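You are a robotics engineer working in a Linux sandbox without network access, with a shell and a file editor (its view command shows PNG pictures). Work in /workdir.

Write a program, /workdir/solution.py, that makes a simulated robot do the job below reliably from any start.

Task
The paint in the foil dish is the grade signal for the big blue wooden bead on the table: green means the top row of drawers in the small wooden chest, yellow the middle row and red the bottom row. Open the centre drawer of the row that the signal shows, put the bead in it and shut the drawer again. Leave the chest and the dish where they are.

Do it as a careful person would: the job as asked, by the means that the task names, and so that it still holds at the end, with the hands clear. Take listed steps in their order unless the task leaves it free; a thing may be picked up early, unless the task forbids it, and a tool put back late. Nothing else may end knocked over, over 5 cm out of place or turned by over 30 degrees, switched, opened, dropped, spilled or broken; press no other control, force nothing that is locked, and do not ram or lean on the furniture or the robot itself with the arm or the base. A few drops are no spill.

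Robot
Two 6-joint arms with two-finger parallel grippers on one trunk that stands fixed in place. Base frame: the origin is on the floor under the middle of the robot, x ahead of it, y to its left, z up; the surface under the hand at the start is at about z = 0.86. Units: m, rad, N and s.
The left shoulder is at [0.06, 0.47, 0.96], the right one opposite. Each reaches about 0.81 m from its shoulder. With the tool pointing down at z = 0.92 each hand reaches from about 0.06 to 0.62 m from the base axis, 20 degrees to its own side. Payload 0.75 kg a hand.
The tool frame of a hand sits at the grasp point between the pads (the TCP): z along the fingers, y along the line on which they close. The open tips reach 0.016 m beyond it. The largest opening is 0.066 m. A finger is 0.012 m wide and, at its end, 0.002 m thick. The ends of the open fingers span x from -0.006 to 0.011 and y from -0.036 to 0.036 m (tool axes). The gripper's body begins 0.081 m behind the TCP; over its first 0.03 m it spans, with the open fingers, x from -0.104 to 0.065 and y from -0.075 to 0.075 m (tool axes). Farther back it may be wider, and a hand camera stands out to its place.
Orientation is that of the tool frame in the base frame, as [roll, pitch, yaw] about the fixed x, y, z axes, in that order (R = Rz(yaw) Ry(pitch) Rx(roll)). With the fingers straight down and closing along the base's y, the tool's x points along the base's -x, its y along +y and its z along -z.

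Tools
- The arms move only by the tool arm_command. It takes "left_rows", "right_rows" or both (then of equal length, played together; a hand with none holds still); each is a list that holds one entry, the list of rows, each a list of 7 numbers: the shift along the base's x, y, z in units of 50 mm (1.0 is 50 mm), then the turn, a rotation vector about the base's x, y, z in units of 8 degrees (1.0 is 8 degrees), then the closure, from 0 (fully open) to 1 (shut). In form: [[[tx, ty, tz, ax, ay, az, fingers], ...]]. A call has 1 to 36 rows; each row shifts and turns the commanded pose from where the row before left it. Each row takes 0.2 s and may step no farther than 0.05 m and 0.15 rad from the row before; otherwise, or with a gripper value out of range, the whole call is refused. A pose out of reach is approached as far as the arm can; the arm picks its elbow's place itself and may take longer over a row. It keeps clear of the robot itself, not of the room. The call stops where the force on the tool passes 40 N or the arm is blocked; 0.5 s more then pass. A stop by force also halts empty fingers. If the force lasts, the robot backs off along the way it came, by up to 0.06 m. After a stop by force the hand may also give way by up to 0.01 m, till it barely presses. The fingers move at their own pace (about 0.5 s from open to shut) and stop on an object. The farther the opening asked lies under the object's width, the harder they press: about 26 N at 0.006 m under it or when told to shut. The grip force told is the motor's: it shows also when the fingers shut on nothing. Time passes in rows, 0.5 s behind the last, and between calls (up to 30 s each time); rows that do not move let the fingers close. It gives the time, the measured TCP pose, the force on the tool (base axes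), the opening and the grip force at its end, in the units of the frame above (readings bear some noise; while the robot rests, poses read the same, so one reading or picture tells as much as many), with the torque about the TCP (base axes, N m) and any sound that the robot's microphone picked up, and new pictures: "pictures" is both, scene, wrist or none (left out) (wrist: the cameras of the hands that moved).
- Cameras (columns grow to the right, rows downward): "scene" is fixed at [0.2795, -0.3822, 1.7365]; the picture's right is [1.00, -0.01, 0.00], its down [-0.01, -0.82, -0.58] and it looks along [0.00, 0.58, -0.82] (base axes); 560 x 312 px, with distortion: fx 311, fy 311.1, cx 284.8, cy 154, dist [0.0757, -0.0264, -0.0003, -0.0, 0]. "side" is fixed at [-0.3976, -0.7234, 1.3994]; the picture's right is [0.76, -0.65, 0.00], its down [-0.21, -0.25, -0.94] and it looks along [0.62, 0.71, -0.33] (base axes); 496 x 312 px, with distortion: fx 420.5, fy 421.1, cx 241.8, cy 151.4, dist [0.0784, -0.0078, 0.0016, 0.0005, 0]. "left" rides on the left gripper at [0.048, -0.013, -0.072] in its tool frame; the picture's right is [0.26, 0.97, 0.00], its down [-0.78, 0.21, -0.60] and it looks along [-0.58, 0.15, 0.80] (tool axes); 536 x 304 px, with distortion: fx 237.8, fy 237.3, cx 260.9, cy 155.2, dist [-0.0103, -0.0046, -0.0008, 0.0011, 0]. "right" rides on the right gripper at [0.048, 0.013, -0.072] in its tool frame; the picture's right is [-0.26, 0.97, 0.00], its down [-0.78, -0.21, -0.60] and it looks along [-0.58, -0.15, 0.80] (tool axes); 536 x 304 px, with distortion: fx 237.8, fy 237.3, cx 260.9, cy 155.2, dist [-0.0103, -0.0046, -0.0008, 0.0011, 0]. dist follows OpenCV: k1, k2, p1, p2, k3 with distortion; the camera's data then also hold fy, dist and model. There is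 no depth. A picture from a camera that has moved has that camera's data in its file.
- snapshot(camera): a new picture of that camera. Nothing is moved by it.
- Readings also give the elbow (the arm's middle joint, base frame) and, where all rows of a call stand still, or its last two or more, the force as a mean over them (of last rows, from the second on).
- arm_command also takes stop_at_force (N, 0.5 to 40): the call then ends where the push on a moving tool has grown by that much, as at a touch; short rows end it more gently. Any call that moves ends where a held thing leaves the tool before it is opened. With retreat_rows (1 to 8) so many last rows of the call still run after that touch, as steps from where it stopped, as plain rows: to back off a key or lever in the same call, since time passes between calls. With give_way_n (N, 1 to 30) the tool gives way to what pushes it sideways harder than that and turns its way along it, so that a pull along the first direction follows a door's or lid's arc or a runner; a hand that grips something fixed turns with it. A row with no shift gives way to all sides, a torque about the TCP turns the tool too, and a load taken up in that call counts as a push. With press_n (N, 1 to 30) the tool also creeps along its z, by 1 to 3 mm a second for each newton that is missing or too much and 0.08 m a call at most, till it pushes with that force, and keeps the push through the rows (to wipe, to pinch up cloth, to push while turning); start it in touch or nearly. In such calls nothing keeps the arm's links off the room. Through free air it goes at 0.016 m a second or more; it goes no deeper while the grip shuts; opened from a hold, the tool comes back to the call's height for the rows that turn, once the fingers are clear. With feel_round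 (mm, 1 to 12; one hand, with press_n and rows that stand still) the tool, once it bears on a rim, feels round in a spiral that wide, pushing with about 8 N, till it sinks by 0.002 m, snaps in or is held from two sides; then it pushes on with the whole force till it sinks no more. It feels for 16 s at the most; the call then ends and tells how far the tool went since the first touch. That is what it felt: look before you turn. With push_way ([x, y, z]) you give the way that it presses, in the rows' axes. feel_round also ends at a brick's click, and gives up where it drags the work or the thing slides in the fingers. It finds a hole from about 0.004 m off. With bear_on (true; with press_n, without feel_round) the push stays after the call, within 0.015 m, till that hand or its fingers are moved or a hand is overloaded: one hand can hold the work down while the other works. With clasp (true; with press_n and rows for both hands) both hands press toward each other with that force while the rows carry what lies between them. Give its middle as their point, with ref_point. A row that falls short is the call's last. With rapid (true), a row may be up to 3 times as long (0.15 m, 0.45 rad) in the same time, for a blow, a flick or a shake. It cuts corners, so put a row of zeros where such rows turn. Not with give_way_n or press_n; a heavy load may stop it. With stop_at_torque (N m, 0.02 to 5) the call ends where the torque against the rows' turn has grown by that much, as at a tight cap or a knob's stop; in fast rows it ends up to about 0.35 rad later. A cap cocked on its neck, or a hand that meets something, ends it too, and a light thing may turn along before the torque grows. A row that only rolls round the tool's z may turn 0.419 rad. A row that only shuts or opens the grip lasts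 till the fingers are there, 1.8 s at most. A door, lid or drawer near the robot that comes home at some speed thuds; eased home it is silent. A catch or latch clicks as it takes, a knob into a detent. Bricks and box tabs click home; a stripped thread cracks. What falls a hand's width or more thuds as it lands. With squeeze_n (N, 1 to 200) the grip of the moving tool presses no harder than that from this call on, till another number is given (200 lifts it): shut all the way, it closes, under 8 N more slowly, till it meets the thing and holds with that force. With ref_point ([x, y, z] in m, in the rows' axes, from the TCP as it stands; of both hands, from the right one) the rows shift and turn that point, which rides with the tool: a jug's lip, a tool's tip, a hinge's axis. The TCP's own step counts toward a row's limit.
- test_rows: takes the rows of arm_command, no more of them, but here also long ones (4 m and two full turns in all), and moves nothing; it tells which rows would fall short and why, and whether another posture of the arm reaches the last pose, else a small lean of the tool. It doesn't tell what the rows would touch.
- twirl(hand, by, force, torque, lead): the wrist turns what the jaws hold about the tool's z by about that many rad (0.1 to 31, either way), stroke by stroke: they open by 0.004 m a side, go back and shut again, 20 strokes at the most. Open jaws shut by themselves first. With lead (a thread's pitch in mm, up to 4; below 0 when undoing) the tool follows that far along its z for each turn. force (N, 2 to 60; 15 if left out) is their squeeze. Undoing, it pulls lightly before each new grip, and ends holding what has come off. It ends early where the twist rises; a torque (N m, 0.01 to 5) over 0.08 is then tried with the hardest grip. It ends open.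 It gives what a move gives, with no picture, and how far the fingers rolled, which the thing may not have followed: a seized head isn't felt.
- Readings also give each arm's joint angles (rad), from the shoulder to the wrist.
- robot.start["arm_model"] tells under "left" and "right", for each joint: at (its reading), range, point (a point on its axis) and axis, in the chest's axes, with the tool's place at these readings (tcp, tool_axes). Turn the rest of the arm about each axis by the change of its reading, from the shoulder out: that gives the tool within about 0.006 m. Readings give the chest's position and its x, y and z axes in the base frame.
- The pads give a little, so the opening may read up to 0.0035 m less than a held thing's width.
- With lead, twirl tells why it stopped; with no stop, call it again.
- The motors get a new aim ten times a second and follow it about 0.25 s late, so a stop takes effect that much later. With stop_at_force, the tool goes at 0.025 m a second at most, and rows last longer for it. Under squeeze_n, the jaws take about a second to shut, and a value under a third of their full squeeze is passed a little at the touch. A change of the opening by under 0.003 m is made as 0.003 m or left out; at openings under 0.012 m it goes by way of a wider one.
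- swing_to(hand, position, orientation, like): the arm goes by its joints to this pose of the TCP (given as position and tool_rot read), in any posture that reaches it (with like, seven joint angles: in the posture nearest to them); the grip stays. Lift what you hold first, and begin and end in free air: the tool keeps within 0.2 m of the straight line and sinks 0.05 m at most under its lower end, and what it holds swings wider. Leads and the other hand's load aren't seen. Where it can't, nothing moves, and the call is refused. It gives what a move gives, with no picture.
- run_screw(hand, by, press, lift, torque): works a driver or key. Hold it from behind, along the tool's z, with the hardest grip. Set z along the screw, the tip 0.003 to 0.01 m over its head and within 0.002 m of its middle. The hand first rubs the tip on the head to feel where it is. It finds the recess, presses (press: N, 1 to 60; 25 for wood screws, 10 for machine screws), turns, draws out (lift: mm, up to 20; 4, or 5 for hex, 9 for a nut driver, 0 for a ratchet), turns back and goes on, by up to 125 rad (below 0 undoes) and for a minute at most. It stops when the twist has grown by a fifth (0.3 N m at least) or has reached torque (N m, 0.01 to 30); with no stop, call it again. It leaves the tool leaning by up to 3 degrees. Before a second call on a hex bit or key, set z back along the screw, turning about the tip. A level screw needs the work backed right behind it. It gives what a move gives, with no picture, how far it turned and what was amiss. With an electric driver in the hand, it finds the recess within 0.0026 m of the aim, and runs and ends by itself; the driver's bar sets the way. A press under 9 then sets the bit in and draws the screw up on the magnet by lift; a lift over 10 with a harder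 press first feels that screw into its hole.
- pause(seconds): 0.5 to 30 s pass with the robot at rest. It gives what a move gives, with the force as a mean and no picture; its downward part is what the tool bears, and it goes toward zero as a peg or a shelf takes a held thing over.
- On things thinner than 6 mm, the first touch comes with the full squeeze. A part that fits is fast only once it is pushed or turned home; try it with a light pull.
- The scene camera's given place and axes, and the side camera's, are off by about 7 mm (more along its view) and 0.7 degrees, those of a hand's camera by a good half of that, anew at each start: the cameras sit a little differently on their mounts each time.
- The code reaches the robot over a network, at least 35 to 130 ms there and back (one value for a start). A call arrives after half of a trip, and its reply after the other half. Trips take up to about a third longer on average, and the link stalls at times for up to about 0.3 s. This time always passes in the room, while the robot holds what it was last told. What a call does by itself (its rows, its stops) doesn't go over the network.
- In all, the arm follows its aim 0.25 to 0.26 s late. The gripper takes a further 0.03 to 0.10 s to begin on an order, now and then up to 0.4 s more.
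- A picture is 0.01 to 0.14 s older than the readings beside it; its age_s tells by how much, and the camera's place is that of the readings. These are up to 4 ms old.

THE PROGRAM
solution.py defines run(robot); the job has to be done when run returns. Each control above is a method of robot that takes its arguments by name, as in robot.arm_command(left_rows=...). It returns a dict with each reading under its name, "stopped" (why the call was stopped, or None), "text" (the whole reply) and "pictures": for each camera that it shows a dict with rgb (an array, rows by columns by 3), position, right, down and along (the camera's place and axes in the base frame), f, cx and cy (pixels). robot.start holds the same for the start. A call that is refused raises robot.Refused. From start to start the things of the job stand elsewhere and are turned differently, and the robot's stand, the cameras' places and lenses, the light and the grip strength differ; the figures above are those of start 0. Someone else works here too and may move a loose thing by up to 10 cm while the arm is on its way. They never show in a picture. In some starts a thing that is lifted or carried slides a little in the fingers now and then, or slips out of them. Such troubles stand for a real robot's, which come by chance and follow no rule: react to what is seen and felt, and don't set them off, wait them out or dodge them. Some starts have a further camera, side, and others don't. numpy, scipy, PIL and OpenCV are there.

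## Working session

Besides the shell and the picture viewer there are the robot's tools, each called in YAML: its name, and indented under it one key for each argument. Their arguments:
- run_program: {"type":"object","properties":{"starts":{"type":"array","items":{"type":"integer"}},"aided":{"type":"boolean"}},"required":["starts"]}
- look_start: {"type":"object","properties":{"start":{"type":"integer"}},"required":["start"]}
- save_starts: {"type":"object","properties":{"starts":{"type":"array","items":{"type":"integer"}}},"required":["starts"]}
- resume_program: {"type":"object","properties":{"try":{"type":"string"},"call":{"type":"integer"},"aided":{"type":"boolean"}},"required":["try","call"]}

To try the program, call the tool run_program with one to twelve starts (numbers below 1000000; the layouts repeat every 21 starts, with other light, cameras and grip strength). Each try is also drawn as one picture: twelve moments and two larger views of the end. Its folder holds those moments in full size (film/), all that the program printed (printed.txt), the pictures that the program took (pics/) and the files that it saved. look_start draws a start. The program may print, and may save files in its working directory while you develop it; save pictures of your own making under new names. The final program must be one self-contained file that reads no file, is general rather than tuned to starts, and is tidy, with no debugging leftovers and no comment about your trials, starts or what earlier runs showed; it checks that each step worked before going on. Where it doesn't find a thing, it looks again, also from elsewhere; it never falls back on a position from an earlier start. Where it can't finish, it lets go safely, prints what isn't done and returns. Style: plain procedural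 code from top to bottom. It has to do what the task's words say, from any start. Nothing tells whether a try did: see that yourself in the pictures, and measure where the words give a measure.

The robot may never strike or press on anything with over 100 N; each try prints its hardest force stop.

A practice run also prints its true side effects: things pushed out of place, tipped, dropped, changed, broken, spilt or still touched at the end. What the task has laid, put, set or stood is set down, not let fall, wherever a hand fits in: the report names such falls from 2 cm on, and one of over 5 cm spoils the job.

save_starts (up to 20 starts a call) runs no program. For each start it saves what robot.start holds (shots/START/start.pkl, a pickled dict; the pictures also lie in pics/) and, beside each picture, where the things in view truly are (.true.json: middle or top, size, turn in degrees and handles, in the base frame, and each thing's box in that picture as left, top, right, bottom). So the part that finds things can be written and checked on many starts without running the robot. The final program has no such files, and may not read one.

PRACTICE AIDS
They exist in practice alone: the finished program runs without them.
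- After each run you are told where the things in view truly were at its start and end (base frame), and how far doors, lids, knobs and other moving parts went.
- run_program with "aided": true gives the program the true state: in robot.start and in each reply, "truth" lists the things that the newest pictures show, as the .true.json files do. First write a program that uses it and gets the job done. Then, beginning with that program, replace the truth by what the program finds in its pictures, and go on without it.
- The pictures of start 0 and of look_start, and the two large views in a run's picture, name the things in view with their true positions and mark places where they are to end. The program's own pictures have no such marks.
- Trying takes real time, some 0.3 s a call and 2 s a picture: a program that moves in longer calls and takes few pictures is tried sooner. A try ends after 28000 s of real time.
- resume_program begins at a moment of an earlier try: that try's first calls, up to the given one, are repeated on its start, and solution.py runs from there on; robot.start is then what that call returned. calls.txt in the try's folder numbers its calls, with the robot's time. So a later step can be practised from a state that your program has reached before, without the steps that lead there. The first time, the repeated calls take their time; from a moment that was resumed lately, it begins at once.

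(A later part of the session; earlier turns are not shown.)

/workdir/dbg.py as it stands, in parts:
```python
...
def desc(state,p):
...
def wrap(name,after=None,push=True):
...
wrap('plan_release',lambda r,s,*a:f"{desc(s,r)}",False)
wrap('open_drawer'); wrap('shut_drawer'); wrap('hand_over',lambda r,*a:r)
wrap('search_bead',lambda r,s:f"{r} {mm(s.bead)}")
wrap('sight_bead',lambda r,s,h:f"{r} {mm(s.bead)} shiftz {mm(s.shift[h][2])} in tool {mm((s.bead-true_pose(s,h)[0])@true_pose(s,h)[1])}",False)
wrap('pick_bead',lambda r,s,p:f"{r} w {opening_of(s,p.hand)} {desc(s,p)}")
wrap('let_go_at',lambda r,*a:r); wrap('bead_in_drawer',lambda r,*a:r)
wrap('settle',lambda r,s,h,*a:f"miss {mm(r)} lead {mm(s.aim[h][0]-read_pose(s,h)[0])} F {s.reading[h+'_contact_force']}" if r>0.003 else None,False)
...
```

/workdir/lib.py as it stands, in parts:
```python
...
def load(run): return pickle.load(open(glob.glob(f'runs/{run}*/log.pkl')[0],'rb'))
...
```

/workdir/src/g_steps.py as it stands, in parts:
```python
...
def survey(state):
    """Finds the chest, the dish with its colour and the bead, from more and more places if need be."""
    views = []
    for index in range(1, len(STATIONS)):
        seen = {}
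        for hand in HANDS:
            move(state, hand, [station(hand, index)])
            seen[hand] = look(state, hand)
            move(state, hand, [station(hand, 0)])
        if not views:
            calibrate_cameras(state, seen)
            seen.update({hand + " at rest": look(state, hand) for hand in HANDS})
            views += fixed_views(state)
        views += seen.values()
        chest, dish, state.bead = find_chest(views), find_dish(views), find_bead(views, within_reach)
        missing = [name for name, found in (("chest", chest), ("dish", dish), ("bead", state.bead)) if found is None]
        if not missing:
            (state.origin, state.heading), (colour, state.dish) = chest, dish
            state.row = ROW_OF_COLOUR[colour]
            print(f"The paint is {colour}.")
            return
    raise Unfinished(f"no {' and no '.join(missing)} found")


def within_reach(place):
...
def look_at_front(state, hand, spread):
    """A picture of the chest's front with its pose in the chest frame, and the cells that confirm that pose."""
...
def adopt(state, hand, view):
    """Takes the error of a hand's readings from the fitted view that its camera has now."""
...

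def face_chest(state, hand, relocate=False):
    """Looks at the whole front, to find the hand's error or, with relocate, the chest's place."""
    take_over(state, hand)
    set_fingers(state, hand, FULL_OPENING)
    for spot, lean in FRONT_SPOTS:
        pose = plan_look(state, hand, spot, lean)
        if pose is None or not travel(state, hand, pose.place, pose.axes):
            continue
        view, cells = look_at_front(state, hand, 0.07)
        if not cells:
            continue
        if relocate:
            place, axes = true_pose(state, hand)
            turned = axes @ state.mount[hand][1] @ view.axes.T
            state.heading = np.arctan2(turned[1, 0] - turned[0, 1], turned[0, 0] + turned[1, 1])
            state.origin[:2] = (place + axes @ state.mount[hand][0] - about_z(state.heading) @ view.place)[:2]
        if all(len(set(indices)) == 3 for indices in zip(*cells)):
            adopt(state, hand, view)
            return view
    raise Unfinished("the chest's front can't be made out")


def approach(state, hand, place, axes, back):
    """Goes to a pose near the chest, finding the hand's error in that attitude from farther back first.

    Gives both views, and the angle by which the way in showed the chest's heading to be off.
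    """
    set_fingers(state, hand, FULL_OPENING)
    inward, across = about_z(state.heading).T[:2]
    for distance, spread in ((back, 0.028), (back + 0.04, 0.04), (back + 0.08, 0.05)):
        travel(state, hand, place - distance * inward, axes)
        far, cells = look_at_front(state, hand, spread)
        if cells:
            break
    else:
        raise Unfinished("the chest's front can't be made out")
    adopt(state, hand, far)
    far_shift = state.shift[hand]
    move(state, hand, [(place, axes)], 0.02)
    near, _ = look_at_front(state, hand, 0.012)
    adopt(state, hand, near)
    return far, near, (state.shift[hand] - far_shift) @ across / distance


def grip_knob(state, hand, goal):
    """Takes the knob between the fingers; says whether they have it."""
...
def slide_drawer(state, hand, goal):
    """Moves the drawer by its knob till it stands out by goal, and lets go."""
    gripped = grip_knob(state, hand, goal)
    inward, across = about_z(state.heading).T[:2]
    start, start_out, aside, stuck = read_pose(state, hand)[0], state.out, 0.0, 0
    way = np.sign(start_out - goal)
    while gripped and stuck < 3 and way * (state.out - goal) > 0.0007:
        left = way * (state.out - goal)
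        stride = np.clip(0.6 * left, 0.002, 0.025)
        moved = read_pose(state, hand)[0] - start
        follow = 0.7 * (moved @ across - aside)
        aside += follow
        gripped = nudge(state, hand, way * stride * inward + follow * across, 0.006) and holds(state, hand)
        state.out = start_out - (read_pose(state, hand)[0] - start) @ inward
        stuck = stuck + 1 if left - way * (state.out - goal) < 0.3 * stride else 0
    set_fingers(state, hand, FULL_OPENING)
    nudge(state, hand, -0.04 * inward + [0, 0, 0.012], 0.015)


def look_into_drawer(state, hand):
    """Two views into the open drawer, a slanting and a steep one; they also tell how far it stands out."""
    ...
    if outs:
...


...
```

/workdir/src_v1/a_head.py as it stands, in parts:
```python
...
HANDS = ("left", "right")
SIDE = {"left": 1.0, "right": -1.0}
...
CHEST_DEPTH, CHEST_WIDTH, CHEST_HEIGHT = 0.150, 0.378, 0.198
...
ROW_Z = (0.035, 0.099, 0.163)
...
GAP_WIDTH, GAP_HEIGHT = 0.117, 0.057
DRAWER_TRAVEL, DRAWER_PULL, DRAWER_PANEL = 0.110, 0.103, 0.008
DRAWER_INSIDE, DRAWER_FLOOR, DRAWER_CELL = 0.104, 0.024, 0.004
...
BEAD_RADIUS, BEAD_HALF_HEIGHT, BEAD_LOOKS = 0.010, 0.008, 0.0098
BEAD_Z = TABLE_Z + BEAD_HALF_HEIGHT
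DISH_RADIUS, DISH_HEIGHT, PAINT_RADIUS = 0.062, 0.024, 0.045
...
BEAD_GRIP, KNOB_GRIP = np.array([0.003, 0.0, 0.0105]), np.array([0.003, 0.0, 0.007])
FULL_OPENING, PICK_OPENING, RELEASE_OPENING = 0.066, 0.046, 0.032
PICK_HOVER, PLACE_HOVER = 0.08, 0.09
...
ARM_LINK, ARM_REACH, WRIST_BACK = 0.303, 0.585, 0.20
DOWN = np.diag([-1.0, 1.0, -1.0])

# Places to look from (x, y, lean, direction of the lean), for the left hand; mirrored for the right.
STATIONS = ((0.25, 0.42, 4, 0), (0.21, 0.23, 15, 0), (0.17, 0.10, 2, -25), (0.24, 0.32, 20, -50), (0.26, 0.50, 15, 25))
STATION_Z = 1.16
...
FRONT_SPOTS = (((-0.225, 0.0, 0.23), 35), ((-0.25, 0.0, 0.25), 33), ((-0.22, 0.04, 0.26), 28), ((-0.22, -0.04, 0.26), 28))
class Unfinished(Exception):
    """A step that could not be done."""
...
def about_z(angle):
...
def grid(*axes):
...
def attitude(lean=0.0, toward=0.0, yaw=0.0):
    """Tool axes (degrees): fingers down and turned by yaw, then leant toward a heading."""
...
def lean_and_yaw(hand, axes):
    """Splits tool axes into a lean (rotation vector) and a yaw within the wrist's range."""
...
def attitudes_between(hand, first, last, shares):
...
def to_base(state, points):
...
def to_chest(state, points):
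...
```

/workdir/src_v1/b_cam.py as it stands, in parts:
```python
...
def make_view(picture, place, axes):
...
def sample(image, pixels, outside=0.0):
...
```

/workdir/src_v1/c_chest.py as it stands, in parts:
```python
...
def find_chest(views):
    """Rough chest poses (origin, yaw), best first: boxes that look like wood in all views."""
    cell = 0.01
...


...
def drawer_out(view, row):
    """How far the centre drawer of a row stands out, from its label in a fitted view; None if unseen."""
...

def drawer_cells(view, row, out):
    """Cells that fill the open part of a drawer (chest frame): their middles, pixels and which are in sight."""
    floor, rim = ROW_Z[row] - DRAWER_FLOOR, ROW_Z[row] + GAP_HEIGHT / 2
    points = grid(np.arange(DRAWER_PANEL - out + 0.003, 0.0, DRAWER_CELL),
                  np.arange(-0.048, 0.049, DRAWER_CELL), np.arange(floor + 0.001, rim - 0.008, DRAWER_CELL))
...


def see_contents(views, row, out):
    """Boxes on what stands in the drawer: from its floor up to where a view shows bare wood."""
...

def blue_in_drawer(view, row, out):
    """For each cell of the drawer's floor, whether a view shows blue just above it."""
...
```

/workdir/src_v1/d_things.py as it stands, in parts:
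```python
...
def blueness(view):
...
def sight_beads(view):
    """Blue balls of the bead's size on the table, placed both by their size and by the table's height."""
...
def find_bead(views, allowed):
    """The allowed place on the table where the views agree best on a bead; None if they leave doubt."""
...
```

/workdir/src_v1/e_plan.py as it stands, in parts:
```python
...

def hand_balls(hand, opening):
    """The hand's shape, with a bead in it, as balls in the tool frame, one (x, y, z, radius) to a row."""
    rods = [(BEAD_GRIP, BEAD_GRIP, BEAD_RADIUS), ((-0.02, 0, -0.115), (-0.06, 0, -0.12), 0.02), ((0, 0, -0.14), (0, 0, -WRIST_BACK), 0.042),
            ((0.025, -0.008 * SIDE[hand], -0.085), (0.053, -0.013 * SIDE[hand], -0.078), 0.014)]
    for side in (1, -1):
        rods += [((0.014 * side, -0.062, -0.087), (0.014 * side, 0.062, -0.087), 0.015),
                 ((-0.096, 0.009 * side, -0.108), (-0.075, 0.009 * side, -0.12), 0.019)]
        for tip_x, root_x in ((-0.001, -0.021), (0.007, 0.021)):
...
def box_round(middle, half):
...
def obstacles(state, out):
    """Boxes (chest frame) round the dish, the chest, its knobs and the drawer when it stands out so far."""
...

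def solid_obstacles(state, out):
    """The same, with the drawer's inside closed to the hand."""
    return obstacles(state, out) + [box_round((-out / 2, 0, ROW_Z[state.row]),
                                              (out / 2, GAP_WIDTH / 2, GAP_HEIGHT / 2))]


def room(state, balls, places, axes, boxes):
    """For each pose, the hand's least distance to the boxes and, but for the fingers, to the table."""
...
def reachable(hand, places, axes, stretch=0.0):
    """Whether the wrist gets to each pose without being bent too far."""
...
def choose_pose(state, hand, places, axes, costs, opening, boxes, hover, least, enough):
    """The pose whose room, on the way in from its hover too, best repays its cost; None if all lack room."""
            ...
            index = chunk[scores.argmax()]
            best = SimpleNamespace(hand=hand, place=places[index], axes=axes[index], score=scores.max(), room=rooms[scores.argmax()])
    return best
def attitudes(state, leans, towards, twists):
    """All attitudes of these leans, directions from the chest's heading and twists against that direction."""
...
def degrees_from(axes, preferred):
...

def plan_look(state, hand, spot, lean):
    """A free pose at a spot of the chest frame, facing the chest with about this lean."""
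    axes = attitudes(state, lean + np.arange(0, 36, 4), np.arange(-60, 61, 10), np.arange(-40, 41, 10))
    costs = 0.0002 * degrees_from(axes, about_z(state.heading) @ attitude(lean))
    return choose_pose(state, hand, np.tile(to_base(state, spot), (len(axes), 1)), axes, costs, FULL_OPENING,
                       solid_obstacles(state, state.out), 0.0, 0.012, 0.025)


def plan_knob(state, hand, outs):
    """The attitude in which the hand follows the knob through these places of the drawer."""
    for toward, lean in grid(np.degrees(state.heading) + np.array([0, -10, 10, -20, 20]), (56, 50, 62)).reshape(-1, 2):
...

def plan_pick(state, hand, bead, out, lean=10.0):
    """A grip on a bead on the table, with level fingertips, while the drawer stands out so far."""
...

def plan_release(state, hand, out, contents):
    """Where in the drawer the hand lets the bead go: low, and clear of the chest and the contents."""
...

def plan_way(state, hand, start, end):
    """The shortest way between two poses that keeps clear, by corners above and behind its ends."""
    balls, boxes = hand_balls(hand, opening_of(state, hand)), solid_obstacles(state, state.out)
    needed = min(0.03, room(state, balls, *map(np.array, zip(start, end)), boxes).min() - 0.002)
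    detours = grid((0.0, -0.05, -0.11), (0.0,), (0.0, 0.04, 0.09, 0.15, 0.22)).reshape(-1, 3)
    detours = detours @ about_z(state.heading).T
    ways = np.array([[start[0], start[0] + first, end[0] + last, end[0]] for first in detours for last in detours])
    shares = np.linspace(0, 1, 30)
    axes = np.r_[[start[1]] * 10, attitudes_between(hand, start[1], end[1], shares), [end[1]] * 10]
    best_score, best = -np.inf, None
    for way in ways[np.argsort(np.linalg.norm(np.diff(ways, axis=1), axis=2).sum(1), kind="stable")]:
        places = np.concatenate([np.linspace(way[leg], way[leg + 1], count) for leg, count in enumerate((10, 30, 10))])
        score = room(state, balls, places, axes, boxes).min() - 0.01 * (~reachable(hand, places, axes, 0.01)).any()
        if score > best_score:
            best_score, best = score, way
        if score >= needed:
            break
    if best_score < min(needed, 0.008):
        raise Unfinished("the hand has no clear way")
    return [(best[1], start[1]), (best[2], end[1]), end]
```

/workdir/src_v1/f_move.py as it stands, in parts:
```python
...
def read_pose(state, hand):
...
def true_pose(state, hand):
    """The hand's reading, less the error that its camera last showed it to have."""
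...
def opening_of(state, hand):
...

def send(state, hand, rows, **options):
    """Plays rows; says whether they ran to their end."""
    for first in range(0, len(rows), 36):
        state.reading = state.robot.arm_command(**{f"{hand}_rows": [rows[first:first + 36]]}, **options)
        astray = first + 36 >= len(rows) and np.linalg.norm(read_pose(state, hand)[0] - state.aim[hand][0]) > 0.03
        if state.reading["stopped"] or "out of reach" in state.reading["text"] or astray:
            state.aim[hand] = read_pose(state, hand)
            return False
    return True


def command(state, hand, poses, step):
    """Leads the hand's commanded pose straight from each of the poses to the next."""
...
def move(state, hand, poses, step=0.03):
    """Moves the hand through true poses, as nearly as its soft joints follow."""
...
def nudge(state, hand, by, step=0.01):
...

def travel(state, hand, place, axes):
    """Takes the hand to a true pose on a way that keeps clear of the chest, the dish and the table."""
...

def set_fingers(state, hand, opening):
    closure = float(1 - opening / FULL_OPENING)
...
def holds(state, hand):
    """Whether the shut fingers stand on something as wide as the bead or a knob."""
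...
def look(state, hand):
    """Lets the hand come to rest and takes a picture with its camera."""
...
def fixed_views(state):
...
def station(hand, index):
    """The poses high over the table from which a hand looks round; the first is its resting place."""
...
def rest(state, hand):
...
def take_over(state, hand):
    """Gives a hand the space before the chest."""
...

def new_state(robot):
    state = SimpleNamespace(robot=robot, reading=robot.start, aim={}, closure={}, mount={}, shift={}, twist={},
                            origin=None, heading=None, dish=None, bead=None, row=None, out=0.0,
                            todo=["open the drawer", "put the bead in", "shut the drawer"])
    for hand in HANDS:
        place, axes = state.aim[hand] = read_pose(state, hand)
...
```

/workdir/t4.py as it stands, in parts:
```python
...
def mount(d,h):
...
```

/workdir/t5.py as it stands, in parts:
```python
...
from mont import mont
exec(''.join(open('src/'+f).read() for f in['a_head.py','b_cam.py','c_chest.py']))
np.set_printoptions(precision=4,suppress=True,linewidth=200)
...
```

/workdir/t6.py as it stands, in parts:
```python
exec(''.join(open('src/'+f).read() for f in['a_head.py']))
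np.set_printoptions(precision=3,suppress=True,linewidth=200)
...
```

```bash
cd /workdir; python - <<'E'
def sub(p,a,b,n=1):
    s=open(p).read(); assert s.count(a)>=1,(p,a); open(p,'w').write(s.replace(a,b))
def between(p,a,b,new):
    s=open(p).read(); i=s.index(a); j=s.index(b,i) if b else len(s); open(p,'w').write(s[:i]+new+s[j:])
H,C,P,M,G=['src/'+f for f in('a_head.py','c_chest.py','e_plan.py','f_move.py','g_steps.py')]
sub(H,'''DOWN = np.diag([-1.0, 1.0, -1.0])
''','''DOWN = np.diag([-1.0, 1.0, -1.0])
# The shoulder's friction makes a rising hand hang about this much lower than a sinking one.
SLACK = np.array([0.0, 0.0, 0.02])
''')
sub(C,'"""Rough chest poses (origin, yaw), best first: boxes that look like wood in all views."""','"""The chest\'s rough origin and heading: the box that looks most like wood in all views; None if none does."""')
between(P,'def hand_balls','    for side in (1, -1):','''def hand_balls(hand, opening):
    """The hand's shape as balls in the tool frame, one (x, y, z, radius) to a row; narrow fingers hold the bead."""
    rods = [((-0.02, 0, -0.115), (-0.06, 0, -0.12), 0.02), ((0, 0, -0.14), (0, 0, -WRIST_BACK), 0.042),
            ((0.025, -0.008 * SIDE[hand], -0.085), (0.053, -0.013 * SIDE[hand], -0.078), 0.014)]
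    if opening <= RELEASE_OPENING:
        rods.append((BEAD_GRIP, BEAD_GRIP, BEAD_RADIUS))
''')
between(P,'def solid_obstacles','def room','''def solid_obstacles(state, out):
    """The same, with the drawer's inside and the space under it closed to the hand."""
    rim = ROW_Z[state.row] + GAP_HEIGHT / 2
    return obstacles(state, out) + [((-out, -GAP_WIDTH / 2, 0), (0, GAP_WIDTH / 2, rim))]


''')
sub(P,', room=rooms[scores.argmax()])',')')
between(P,'def plan_look','def plan_knob','''def plan_look(state, hand, spot, lean):
    """A free pose at a spot of the chest frame, facing the chest and leaning toward it by about so much."""
    axes = attitudes(state, lean + np.arange(0, 36, 4), np.arange(-90, 91, 10), np.arange(-90, 91, 10))
    forward = np.degrees(np.arcsin(axes[:, :, 2] @ about_z(state.heading)[:, 0]))
    costs = 0.0002 * (degrees_from(axes, about_z(state.heading) @ attitude(lean)) + np.abs(forward - lean))
    return choose_pose(state, hand, np.tile(to_base(state, spot), (len(axes), 1)), axes, costs, FULL_OPENING,
                       solid_obstacles(state, state.out), 0.0, 0.012, 0.025)


''')
between(P,'def plan_pick','def plan_release','''def plan_pick(state, hand, bead, out, least=0.012, lean=10.0):
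    """A grip on a bead on the table, with level fingertips, while the drawer stands out so far."""
    axes = attitudes(state, np.arange(0, 52, 3), np.arange(-120, 121, 10), (-30, -15, -8, 0, 8, 15, 30))
    axes = axes[np.abs(axes[:, 2, 1]) < 0.1]
    costs = (0.0003 * np.abs(np.degrees(np.arccos(-axes[:, 2, 2].clip(-1, 1))) - lean)
             + 0.02 * np.abs(axes[:, 2, 1]) + 0.00002 * degrees_from(axes, DOWN))
    return choose_pose(state, hand, bead - axes @ BEAD_GRIP, axes, costs, PICK_OPENING,
                       solid_obstacles(state, out), PICK_HOVER, least, 0.03)


''')
between(P,'def plan_way',None,'''def plan_way(state, hand, start, end):
    """The shortest way between two poses that keeps clear, by corners above and behind its ends."""
    balls, boxes = hand_balls(hand, opening_of(state, hand)), solid_obstacles(state, state.out)
    ends, end_axes = map(np.array, zip(start, end))
    end_rooms = room(state, balls, ends, end_axes, boxes) - 0.003
    detours = grid((0.0, -0.05, -0.11), (0.0,), (0.0, 0.04, 0.09, 0.15, 0.22)).reshape(-1, 3)
    detours = detours @ about_z(state.heading).T
    ways = np.array([[start[0], start[0] + first, end[0] + last, end[0]] for first in detours for last in detours])
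    axes = np.r_[[start[1]] * 10, attitudes_between(hand, start[1], end[1], np.linspace(0, 1, 30)), [end[1]] * 10]
    best_score, best = -np.inf, None
    for way in ways[np.argsort(np.linalg.norm(np.diff(ways, axis=1), axis=2).sum(1), kind="stable")]:
        places = np.concatenate([np.linspace(way[leg], way[leg + 1], count) for leg, count in enumerate((10, 30, 10))])
        rooms = room(state, balls, places, axes, boxes)
        wanted = np.minimum((end_rooms + 0.2 * np.linalg.norm(places[:, None] - ends, axis=2)).min(1), 0.03)
        score = min((rooms - wanted).min(), 0.0) - 0.01 * (~reachable(hand, places + SLACK, axes, 0.015)).any()
        if score > best_score and rooms.min() > min(end_rooms.min(), 0.008):
            best_score, best = score, way
        if best_score == 0:
            break
    if best is None:
        raise Unfinished("the hand has no clear way")
    return [(best[1], start[1]), (best[2], end[1]), end]


''')
between(M,'def send','def command','''def send(state, hand, rows, **options):
    """Plays rows; says whether they ran to their end."""
    for first in range(0, len(rows), 36):
        state.reading = state.robot.arm_command(**{f"{hand}_rows": [rows[first:first + 36]]}, **options)
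        if state.reading["stopped"] or "out of reach" in state.reading["text"]:
            state.aim[hand] = read_pose(state, hand)
            return False
    return True


''')
between(M,'def travel','def set_fingers','''def back_off(state, hand, by):
    """Draws the hand back, after a lift that takes up the shoulder's slack so that the fingers don't dip."""
    place, axes = state.aim[hand]
    command(state, hand, [(place + 0.6 * SLACK, axes), (place + SLACK + by, axes)], 0.012)


def travel(state, hand, place, axes):
    """Takes the hand to a true pose on a clear way, aiming higher by the slack until it is there."""
    way = plan_way(state, hand, true_pose(state, hand), (place, axes))
    return move(state, hand, [(corner + SLACK, corner_axes) for corner, corner_axes in way] + way[-1:])


def settle(state, hand, place, within=0.0015, tries=6):
    """Eases the hand to a true place, taking up what the soft joints leave of the way; gives the miss."""
    miss, stuck_low = place - true_pose(state, hand)[0], False
    for _ in range(tries):
        strain = np.minimum(state.aim[hand][0] - read_pose(state, hand)[0], [np.inf, np.inf, 0.0])
        if (np.linalg.norm(miss) < within or np.linalg.norm(strain) > 0.018
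                or not nudge(state, hand, 0.85 * miss + 0.2 * SLACK * stuck_low)):
            break
        before, miss = miss, place - true_pose(state, hand)[0]
        stuck_low = miss[2] > max(0.8 * before[2], 0.002)
    return np.linalg.norm(place - true_pose(state, hand)[0])


''')
between(M,'def new_state','    for hand in HANDS:','''def new_state(robot):
    state = SimpleNamespace(robot=robot, reading=robot.start, aim={}, closure={}, mount={}, shift={}, twist={},
                            origin=None, heading=None, dish=None, row=None, out=0.0,
                            bead=None, bead_seen=True, bead_inside=False, grip=None)
''')
between(G,'def face_chest','def approach','''def face_chest(state, hand, relocate=False):
    """Looks at the whole front, to find the hand's error or, with relocate, the chest's place; None if it fails."""
    take_over(state, hand)
    set_fingers(state, hand, FULL_OPENING)
    for spot, lean in FRONT_SPOTS:
        pose = plan_look(state, hand, spot, lean)
        if pose is None or not travel(state, hand, pose.place, pose.axes):
            continue
        view, cells = look_at_front(state, hand, 0.07)
        if not cells:
            continue
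        if relocate:
            place, axes = true_pose(state, hand)
            turned = axes @ state.mount[hand][1] @ view.axes.T
            state.heading = np.arctan2(turned[1, 0] - turned[0, 1], turned[0, 0] + turned[1, 1])
            state.origin[:2] = (place + axes @ state.mount[hand][0] - about_z(state.heading) @ view.place)[:2]
        if all(len(set(indices)) == 3 for indices in zip(*cells)):
            adopt(state, hand, view)
            return view
    return None


''')
sub(G,"nudge(state, hand, -0.04 * inward + [0, 0, 0.012], 0.015)","back_off(state, hand, -0.04 * inward)")
between(G,'def look_into_drawer',None,'''def measure_drawer(state, views):
    """Takes how far the drawer stands out from the first view that shows it; says whether one does."""
    outs = [out for out in (drawer_out(view, state.row) for view in views if view) if out is not None]
    if outs:
        state.out = outs[0] if outs[0] > 0.002 else 0.0
    return bool(outs)


def look_into_drawer(state, hand):
    """Two views into the open drawer, a slanting and a steep one."""
    take_over(state, hand)
    pose = plan_look(state, hand, (-0.07, 0.0, 0.145 + 0.55 * ROW_Z[state.row]), 4)
    if pose is None:
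        raise Unfinished("the hand can't get over the drawer")
    views = approach(state, hand, pose.place, pose.axes, 0.06)[:2]
    measure_drawer(state, views)
    return views


def open_drawer(state, hand):
    """Pulls the drawer out and plans where the bead is to be let go in it."""
    for _ in range(3):
        if state.out < DRAWER_PULL - 0.008:
            slide_drawer(state, hand, DRAWER_PULL)
        views = look_into_drawer(state, hand)
        if state.out >= DRAWER_PULL - 0.008:
            break
    else:
        raise Unfinished("the drawer doesn't open")
    release = plan_release(state, hand, state.out, see_contents(views, state.row, state.out))
    if release is None:
        raise Unfinished("the bead has no room in the drawer")
    if release.axes[:, 0] @ about_z(state.heading)[:, 0] < -0.5:
        approach(state, hand, release.place - PLACE_HOVER * release.axes[:, 2], release.axes, 0.06)
    release.error, release.blue = (state.shift[hand], state.twist[hand]), blue_in_drawer(views, state.row)
    return release


def shut_drawer(state, hand):
    for attempt in range(4):
        slide_drawer(state, hand, -0.0005 - 0.001 * attempt)
        if measure_drawer(state, [face_chest(state, hand)]) and not state.out:
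            return
        state.out = max(state.out, 0.0001)
    raise Unfinished("the drawer doesn't shut")


def sight_bead(state, hand, trust):
    """Places the bead anew from a close look; says whether it was seen.

    Its size in the picture tells its distance only as far as it is trusted: from near, its glossy rim is lost.
    """
    view = look(state, hand)
    sightings = [sighting for sighting in sight_beads(view)
                 if sighting.roundness > 0.7 and np.linalg.norm(sighting.by_size - state.bead) < 0.14]
    if not sightings:
        return False
    line = max(sightings, key=lambda sighting: sighting.roundness + 5 * sighting.by_size[2]).by_size - view.place
    known, forward = state.bead - view.place, true_pose(state, hand)[1][:, 2]
    if np.linalg.norm(line - known) < 0.02:
        line *= trust + (1 - trust) * (known @ forward) / (line @ forward)
    place = view.place + line
    state.shift[hand] = state.shift[hand] + [0, 0, place[2] - BEAD_Z]
    state.bead = np.array([place[0], place[1], BEAD_Z])
    return True


def pick_bead(state, plan):
    """Goes down on the bead by sight, grips it and lifts it; says whether the hand has it."""
    hand, planned = plan.hand, state.bead
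    take_over(state, hand)
    set_fingers(state, hand, PICK_OPENING)
    travel(state, hand, plan.place - PICK_HOVER * plan.axes[:, 2], plan.axes)
    for trust, back, leeway in ((1.0, 0.035, 0), (0.6, 0.008, 0), (0, 0, 0), (0, 0, 1.0), (0, 0, 1.3), (0, 0, 1.8)):
        state.bead_seen = sight_bead(state, hand, trust)
        if not state.bead_seen or np.linalg.norm(state.bead - planned) > 0.015:
            break
        place, axes = true_pose(state, hand)
        target = state.bead + [0, 0, 0.0005] - axes @ BEAD_GRIP
        if (np.abs((target - place) @ axes) < leeway * np.array([0.003, 0.004, 0.0025])).all():
            set_fingers(state, hand, 0.0)
            state.grip = SimpleNamespace(hand=hand, place=place, axes=axes,
                                         error=(state.shift[hand], state.twist[hand]))
            break
        settle(state, hand, target - back * axes[:, 2], 0.0015 + 0.1 * back, 4)
    height = (state.bead - true_pose(state, hand)[0]) @ plan.axes[:, 2] - BEAD_GRIP[2]
    back_off(state, hand, np.clip(height - PICK_HOVER, -PICK_HOVER, 0) * plan.axes[:, 2])
    return holds(state, hand)


def set_down(state, pose, hover):
    """Carries the bead to a pose and opens the fingers there; says whether it got there in them."""
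    hand, forward = pose.hand, pose.axes[:, 2]
    state.shift[hand], state.twist[hand] = pose.error
    travel(state, hand, pose.place - hover * forward, pose.axes)
    for back in (hover, 0.6 * hover, 0.15 * hover, 0.0):
        blocked = holds(state, hand) and settle(state, hand, pose.place - back * forward, 0.002 + 0.03 * back) > 0.008
        if blocked:
            break
    arrived = holds(state, hand) and not blocked
    if not blocked:
        set_fingers(state, hand, RELEASE_OPENING)
        state.grip = None
    back_off(state, hand, -np.clip((true_pose(state, hand)[0] - pose.place) @ forward + hover, 0, hover) * forward)
    if blocked:
        raise Unfinished("the hand is blocked")
    return arrived


def bead_in_drawer(state, release):
    """Whether there is more blue in the drawer than before."""
    blue = blue_in_drawer(look_into_drawer(state, release.hand), state.row)
    return (blue & (cv2.dilate(release.blue.astype(np.uint8), np.ones((3, 3))) == 0)).sum() >= 6


def search_bead(state):
    """Looks for a bead that is no longer where it was seen."""
    def allowed(place):
        x, y, _ = to_chest(state, place)
        hidden = x > 0 and abs(y) < CHEST_WIDTH / 2 or x > -state.out and abs(y) < GAP_WIDTH / 2 and state.row == 0
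        return within_reach(place) and not hidden and np.linalg.norm(place - state.bead) < 0.4

    hands = sorted(HANDS, key=lambda hand: -SIDE[hand] * state.bead[1])
    views = []
    for index in range(1, len(STATIONS)):
        for hand in hands:
            take_over(state, hand)
            set_fingers(state, hand, FULL_OPENING)
            travel(state, hand, *station(hand, index))
            views += [look(state, hand)] + ([] if views else fixed_views(state))
            found = find_bead(views, allowed)
            if found is not None:
                state.bead, state.bead_seen = found, True
                return True
    return False


def plan_fetch(state, hand, bead):
    """The hand's grip on the bead with the drawer open; None if it has none, or the bead bars the opening."""
    if not state.out:
        knob = plan_knob(state, hand, np.linspace(0, DRAWER_PULL + 0.06, 12))
        boxes = [box_round(to_chest(state, bead), BEAD_RADIUS + 0.015)]
        if knob and room(state, hand_balls(hand, FULL_OPENING), knob.places, knob.axes, boxes).min() < 0.004:
            return None
    return plan_pick(state, hand, bead, state.out or DRAWER_PULL)


def plan_help(state, out):
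    """The best grip that either hand has on the bead, even a tight one."""
    plans = [plan for plan in (plan_pick(state, hand, state.bead, out, -0.005) for hand in HANDS) if plan]
    return max(plans, key=lambda plan: plan.score, default=SimpleNamespace(hand=None, score=-np.inf))


def plan_handover(state, grip, taker):
    """Where before the chest the gripping hand puts the bead so that the taker can fetch it; None if nowhere."""
    nearest = min(state.bead[0], state.dish[0] - DISH_RADIUS + BEAD_RADIUS)
    spots = to_base(state, grid((-0.1, -0.13, -0.16), np.arange(-0.18, 0.19, 0.03), (BEAD_HALF_HEIGHT,)))
    lean = np.degrees(np.arccos(-grip.axes[2, 2]))
    best_score, best = -np.inf, None
    for spot in spots[spots[..., 0] >= nearest]:
        fetch = plan_fetch(state, taker, spot)
        put = fetch and plan_pick(state, grip.hand, spot, state.out, lean=lean)
        if put and fetch.score + put.score > best_score:
            best_score, best, put.bead = fetch.score + put.score, put, spot
    return best


def bring_nearer(state, taker):
    """Moves a bead that the taker can't fetch to a better spot, or shuts the drawer if that is in the way."""
    grip = plan_help(state, state.out)
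    cramped = grip.score < 0.008 and plan_help(state, 0.0).score > grip.score + 0.004
    put = None if cramped or grip.hand is None else plan_handover(state, grip, taker)
    if put is None:
        if not state.out:
            raise Unfinished("the bead is out of reach")
        shut_drawer(state, taker)
        return
    if not state.shift[grip.hand].any():
        face_chest(state, grip.hand)
    if pick_bead(state, grip):
        put.place, put.error = put.place + [0, 0, 0.001], state.grip.error
        state.bead, state.bead_seen = put.bead, set_down(state, put, PICK_HOVER)


def choose_hand(state):
    """The hand that reaches the knob and has the most room in the open drawer."""
    plans = [plan_release(state, hand, DRAWER_PULL, []) for hand in HANDS if plan_knob(state, hand, (0, DRAWER_PULL))]
    plans = [plan for plan in plans if plan]
    if not plans:
        raise Unfinished("the drawer is out of reach")
    return max(plans, key=lambda plan: plan.score).hand


def put_bead_in(state, hand):
    """Opens the drawer and gets the bead into it, wherever the bead has got to meanwhile."""
    release = None
    for _ in range(12):
        if not state.bead_seen and not search_bead(state):
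            if not state.out:
                raise Unfinished("the bead is lost")
            shut_drawer(state, hand)
            continue
        fetch = plan_fetch(state, hand, state.bead)
        if fetch is None:
            bring_nearer(state, hand)
        elif release is None or not state.out:
            release = open_drawer(state, hand)
        elif pick_bead(state, fetch):
            set_down(state, release, PLACE_HOVER)
            state.bead_seen = False
            if bead_in_drawer(state, release):
                state.bead_inside = True
                return
    raise Unfinished("the bead doesn't stay in the fingers")


def clear_hands(state, shut_with=None):
    """After trouble: sets a held bead back on the table, shuts the drawer if asked and takes the hands away."""
    try:
        if state.grip and holds(state, state.grip.hand):
            set_down(state, state.grip, PICK_HOVER)
        for hand in HANDS:
            set_fingers(state, hand, FULL_OPENING)
        if shut_with and state.out:
            shut_drawer(state, shut_with)
        for hand in HANDS:
            rest(state, hand)
    except (Unfinished, state.robot.Refused) as problem:
        print(f"While clearing the hands: {problem}.")


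def run(robot):
    state, hand = new_state(robot), None
    for attempts_left in (2, 1, 0):
        try:
            if state.row is None:
                survey(state)
            hand = choose_hand(state)
            if not face_chest(state, hand, relocate=True):
                raise Unfinished("the chest's front can't be made out")
            if not state.bead_inside:
                put_bead_in(state, hand)
            shut_drawer(state, hand)
            rest(state, hand)
            print("The bead is in its drawer and the drawer is shut.")
            return
        except (Unfinished, robot.Refused) as problem:
            print(f"Trouble: {problem}.")
            clear_hands(state, None if attempts_left else hand)
    undone = ["the bead is not in its drawer"] * (not state.bead_inside) + ["the drawer is not shut"] * bool(state.out)
    print(f"Not done: {' and '.join(undone) or 'the hands are not clear'}.")
''')
sub(G,'''    gripped = grip_knob(state, hand, goal)
''','''    take_over(state, hand)
    gripped = grip_knob(state, hand, goal)
''')
between(C,'def blue_in_drawer',None,'''def blue_in_drawer(views, row):
    """For each cell of the open drawer's floor, whether a view shows blue just above it."""
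    blue = False
    for view in views:
        _, pixels, seen = drawer_cells(view, row, DRAWER_PULL, 0.03)
        blue = blue | ((sample(blueness(view), pixels) > 0.2) & seen)[..., 1:5].any(2)
    return blue


''')
sub(C,'def drawer_cells(view, row, out):','def drawer_cells(view, row, out, beyond=0.0):')
sub(C,'np.arange(DRAWER_PANEL - out + 0.003, 0.0, DRAWER_CELL)','np.arange(DRAWER_PANEL - out + 0.003, beyond, DRAWER_CELL)')
s=open('dbg.py').read()
s=s.replace("wrap('hand_over',lambda r,*a:r)","wrap('bring_nearer'); wrap('clear_hands'); wrap('plan_handover',lambda r,s,*a:f'{desc(s,r)}',False)").replace("wrap('sight_bead',lambda r,s,h:","wrap('sight_bead',lambda r,s,h,t:").replace("wrap('let_go_at',lambda r,*a:r)","wrap('set_down',lambda r,*a:r)")
open('dbg.py','w').write(s)
E
cat t17.py; cat > t22.py <<'E'
from lib import *
for row in (0,1,2):
  for h in HANDS:
    st=SimpleNamespace(origin=np.array([0.465,0.04,0.86]),heading=0.0,row=row,out=0.103,dish=np.array([0.35,-0.34,0.87]))
    for spot,lean in [((-0.07,0.0,0.145+0.55*ROW_Z[row]),4)]+list(FRONT_SPOTS[:2]):
        t=time.time(); p=plan_look(st,h,spot,lean)
        if p is None: print(row,h,spot,None); continue
        ly=np.degrees(lean_and_yaw(h,p.axes)); pic=pickle.load(open('shots/0/start.pkl','rb')); s0=new_state(SimpleNamespace(start=pic))
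        m=s0.mount[h]; v=make_view(pic['pictures'][h],to_chest(st,p.place+p.axes@m[0]),p.axes@m[1]); v.rgb[:]=200
        pts,pix,seen=drawer_cells(v,row,0.103)
        print(row,h,np.round(spot,3),f'lean {np.hypot(*ly[:2]):.0f} toward {np.degrees(np.arctan2(ly[0],-ly[1])):.0f} yaw {ly[2]:.0f} score {p.score*1000:.0f} cam',(v.place*1000).round(),'seen lvl4 front rows',seen[:6,:,4].sum(1),round(time.time()-t,2))
E
python t22.py
```

```text
from lib import *
st=SimpleNamespace(origin=np.array([0.465,0.04,0.86]),heading=0.0,dish=np.array([0.35,-0.34,0.87]),row=1,out=0.103)
def show(n,p,h,t):
    if p is None: print(n,None); return
    ly=np.degrees(lean_and_yaw(h,p.axes))
    print(n,h,'bead',(to_chest(st,p.place+p.axes@BEAD_GRIP)*1000).round(),'lean',round(np.hypot(*ly[:2])),'toward',round(np.degrees(np.arctan2(ly[0],-ly[1]))),'yaw',round(ly[2]),'room',round(p.room*1000,1),'score',round(p.score*1000,1),'t',round(time.time()-t,1))
print(len(hand_balls('left',0.03)))
for row in(1,2,0):
    st.row=row
    for h in HANDS:
        t=time.time(); show(f'release{row}',plan_release(st,h,0.101,[]),h,t)
        if row==0:
            t=time.time(); show(f'release spools',plan_release(st,h,0.101,[box_round((-0.042,y,0.029),(0.014,0.012,0.018)) for y in(-0.032,0,0.032)]),h,t)
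        t=time.time(); show(f' inspect',plan_look(st,h,[-0.075,0,max(0.15,ROW_Z[row]+0.08)],8),h,t)
        for b in([0.34,-0.16],[0.361,-0.075],[0.42,-0.12],[0.3,-0.24]):
            t=time.time(); show(f'  pick{b}',plan_pick(st,h,np.array([*b,BEAD_Z]),0.103),h,t)
0 left [-0.07   0.     0.164] lean 8 toward -60 yaw -0 score 24 cam [-122.   -5.  233.] seen lvl4 front rows [ 0  0 25 25 25 25] 0.09
0 left [-0.225  0.     0.23 ] lean 35 toward 0 yaw -0 score 25 cam [-305.  -14.  261.] seen lvl4 front rows [0 0 0 0 0 0] 0.09
0 left [-0.25  0.    0.25] lean 33 toward 0 yaw -0 score 25 cam [-329.  -14.  284.] seen lvl4 front rows [0 0 0 0 0 0] 0.07
0 right [-0.07   0.     0.164] lean 28 toward 80 yaw 0 score 19 cam [-125.  -24.  229.] seen lvl4 front rows [ 0  0 25 25 25 25] 0.06
0 right [-0.225  0.     0.23 ] lean 35 toward 10 yaw 0 score 24 cam [-307.    4.  263.] seen lvl4 front rows [0 0 0 0 0 0] 0.07
0 right [-0.25  0.    0.25] lean 37 toward 10 yaw 0 score 23 cam [-333.    4.  280.] seen lvl4 front rows [0 0 0 0 0 0] 0.08
1 left [-0.07   0.     0.199] lean 12 toward -60 yaw -0 score 22 cam [-125.   -1.  267.] seen lvl4 front rows [ 0  0 25 25 25 25] 0.07
1 left [-0.225  0.     0.23 ] lean 35 toward 0 yaw -0 score 25 cam [-305.  -14.  261.] seen lvl4 front rows [0 0 0 0 0 0] 0.09
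1 left [-0.25  0.    0.25] lean 33 toward 0 yaw -0 score 25 cam [-329.  -14.  284.] seen lvl4 front rows [0 0 0 0 0 0] 0.09
1 right [-0.07   0.     0.199] lean 32 toward 80 yaw 0 score 18 cam [-126.  -28.  262.] seen lvl4 front rows [ 0  0 25 25 25 25] 0.06
1 right [-0.225  0.     0.23 ] lean 35 toward 10 yaw 0 score 24 cam [-307.    4.  263.] seen lvl4 front rows [0 0 0 0 0 0] 0.08
1 right [-0.25  0.    0.25] lean 37 toward 10 yaw 0 score 23 cam [-333.    4.  280.] seen lvl4 front rows [0 0 0 0 0 0] 0.08
2 left [-0.07   0.     0.235] lean 24 toward -10 yaw -10 score 17 cam [-144.   -1.  280.] seen lvl4 front rows [ 0  0  0  0  0 25] 0.07
2 left [-0.225  0.     0.23 ] lean 35 toward 0 yaw -0 score 25 cam [-305.  -14.  261.] seen lvl4 front rows [0 0 0 0 0 0] 0.09
2 left [-0.25  0.    0.25] lean 33 toward 0 yaw -0 score 25 cam [-329.  -14.  284.] seen lvl4 front rows [0 0 0 0 0 0] 0.09
2 right [-0.07   0.     0.235] lean 36 toward 40 yaw 40 score 10 cam [-140.  -46.  265.] seen lvl4 front rows [0 0 0 0 0 0] 0.06
2 right [-0.225  0.     0.23 ] lean 35 toward 10 yaw 0 score 24 cam [-307.    4.  263.] seen lvl4 front rows [0 0 0 0 0 0] 0.08
2 right [-0.25  0.    0.25] lean 37 toward 10 yaw 0 score 23 cam [-333.    4.  280.] seen lvl4 front rows [0 0 0 0 0 0] 0.08
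```

```bash
cd /workdir; cat > ed.py <<'E'
def sub(p,a,b):
    s=open(p).read(); assert s.count(a)>=1,(p,a); open(p,'w').write(s.replace(a,b))
def between(p,a,b,new):
    s=open(p).read(); i=s.index(a); j=s.index(b,i) if b else len(s); open(p,'w').write(s[:i]+new+s[j:])
H,B,C,D,P,M,G=['src/'+f for f in('a_head.py','b_cam.py','c_chest.py','d_things.py','e_plan.py','f_move.py','g_steps.py')]
E
python - <<'E'
from ed import *
sub(G,"        state.out = max(state.out, 0.0001)\n","")
sub(G,'''            set_down(state, release, PLACE_HOVER)
            state.bead_seen = False
            if bead_in_drawer(state, release):
''','''            arrived, state.bead_seen = set_down(state, release, PLACE_HOVER), False
            if bead_in_drawer(state, release) or arrived and not search_bead(state):
''')
sub(G,'''            shut_drawer(state, hand)
            rest(state, hand)
''','''            if state.out:
                shut_drawer(state, hand)
            rest(state, hand)
''')
E
./build.sh dbg.py; cat > tr.sh <<'E'
#!/bin/sh
# tr.sh run [from] [to]
grep -v -e look_at_front -e drawer_out -e '> adopt' -e ' grip_knob$' -e ' slide_drawer$' -e 'look_into_drawer$' -e see_contents runs/$1*/trace.txt | cut -c1-140 | sed -n "${2:-1},${3:-200}p"
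E
chmod +x tr.sh
```

```text
1247 solution.py
```

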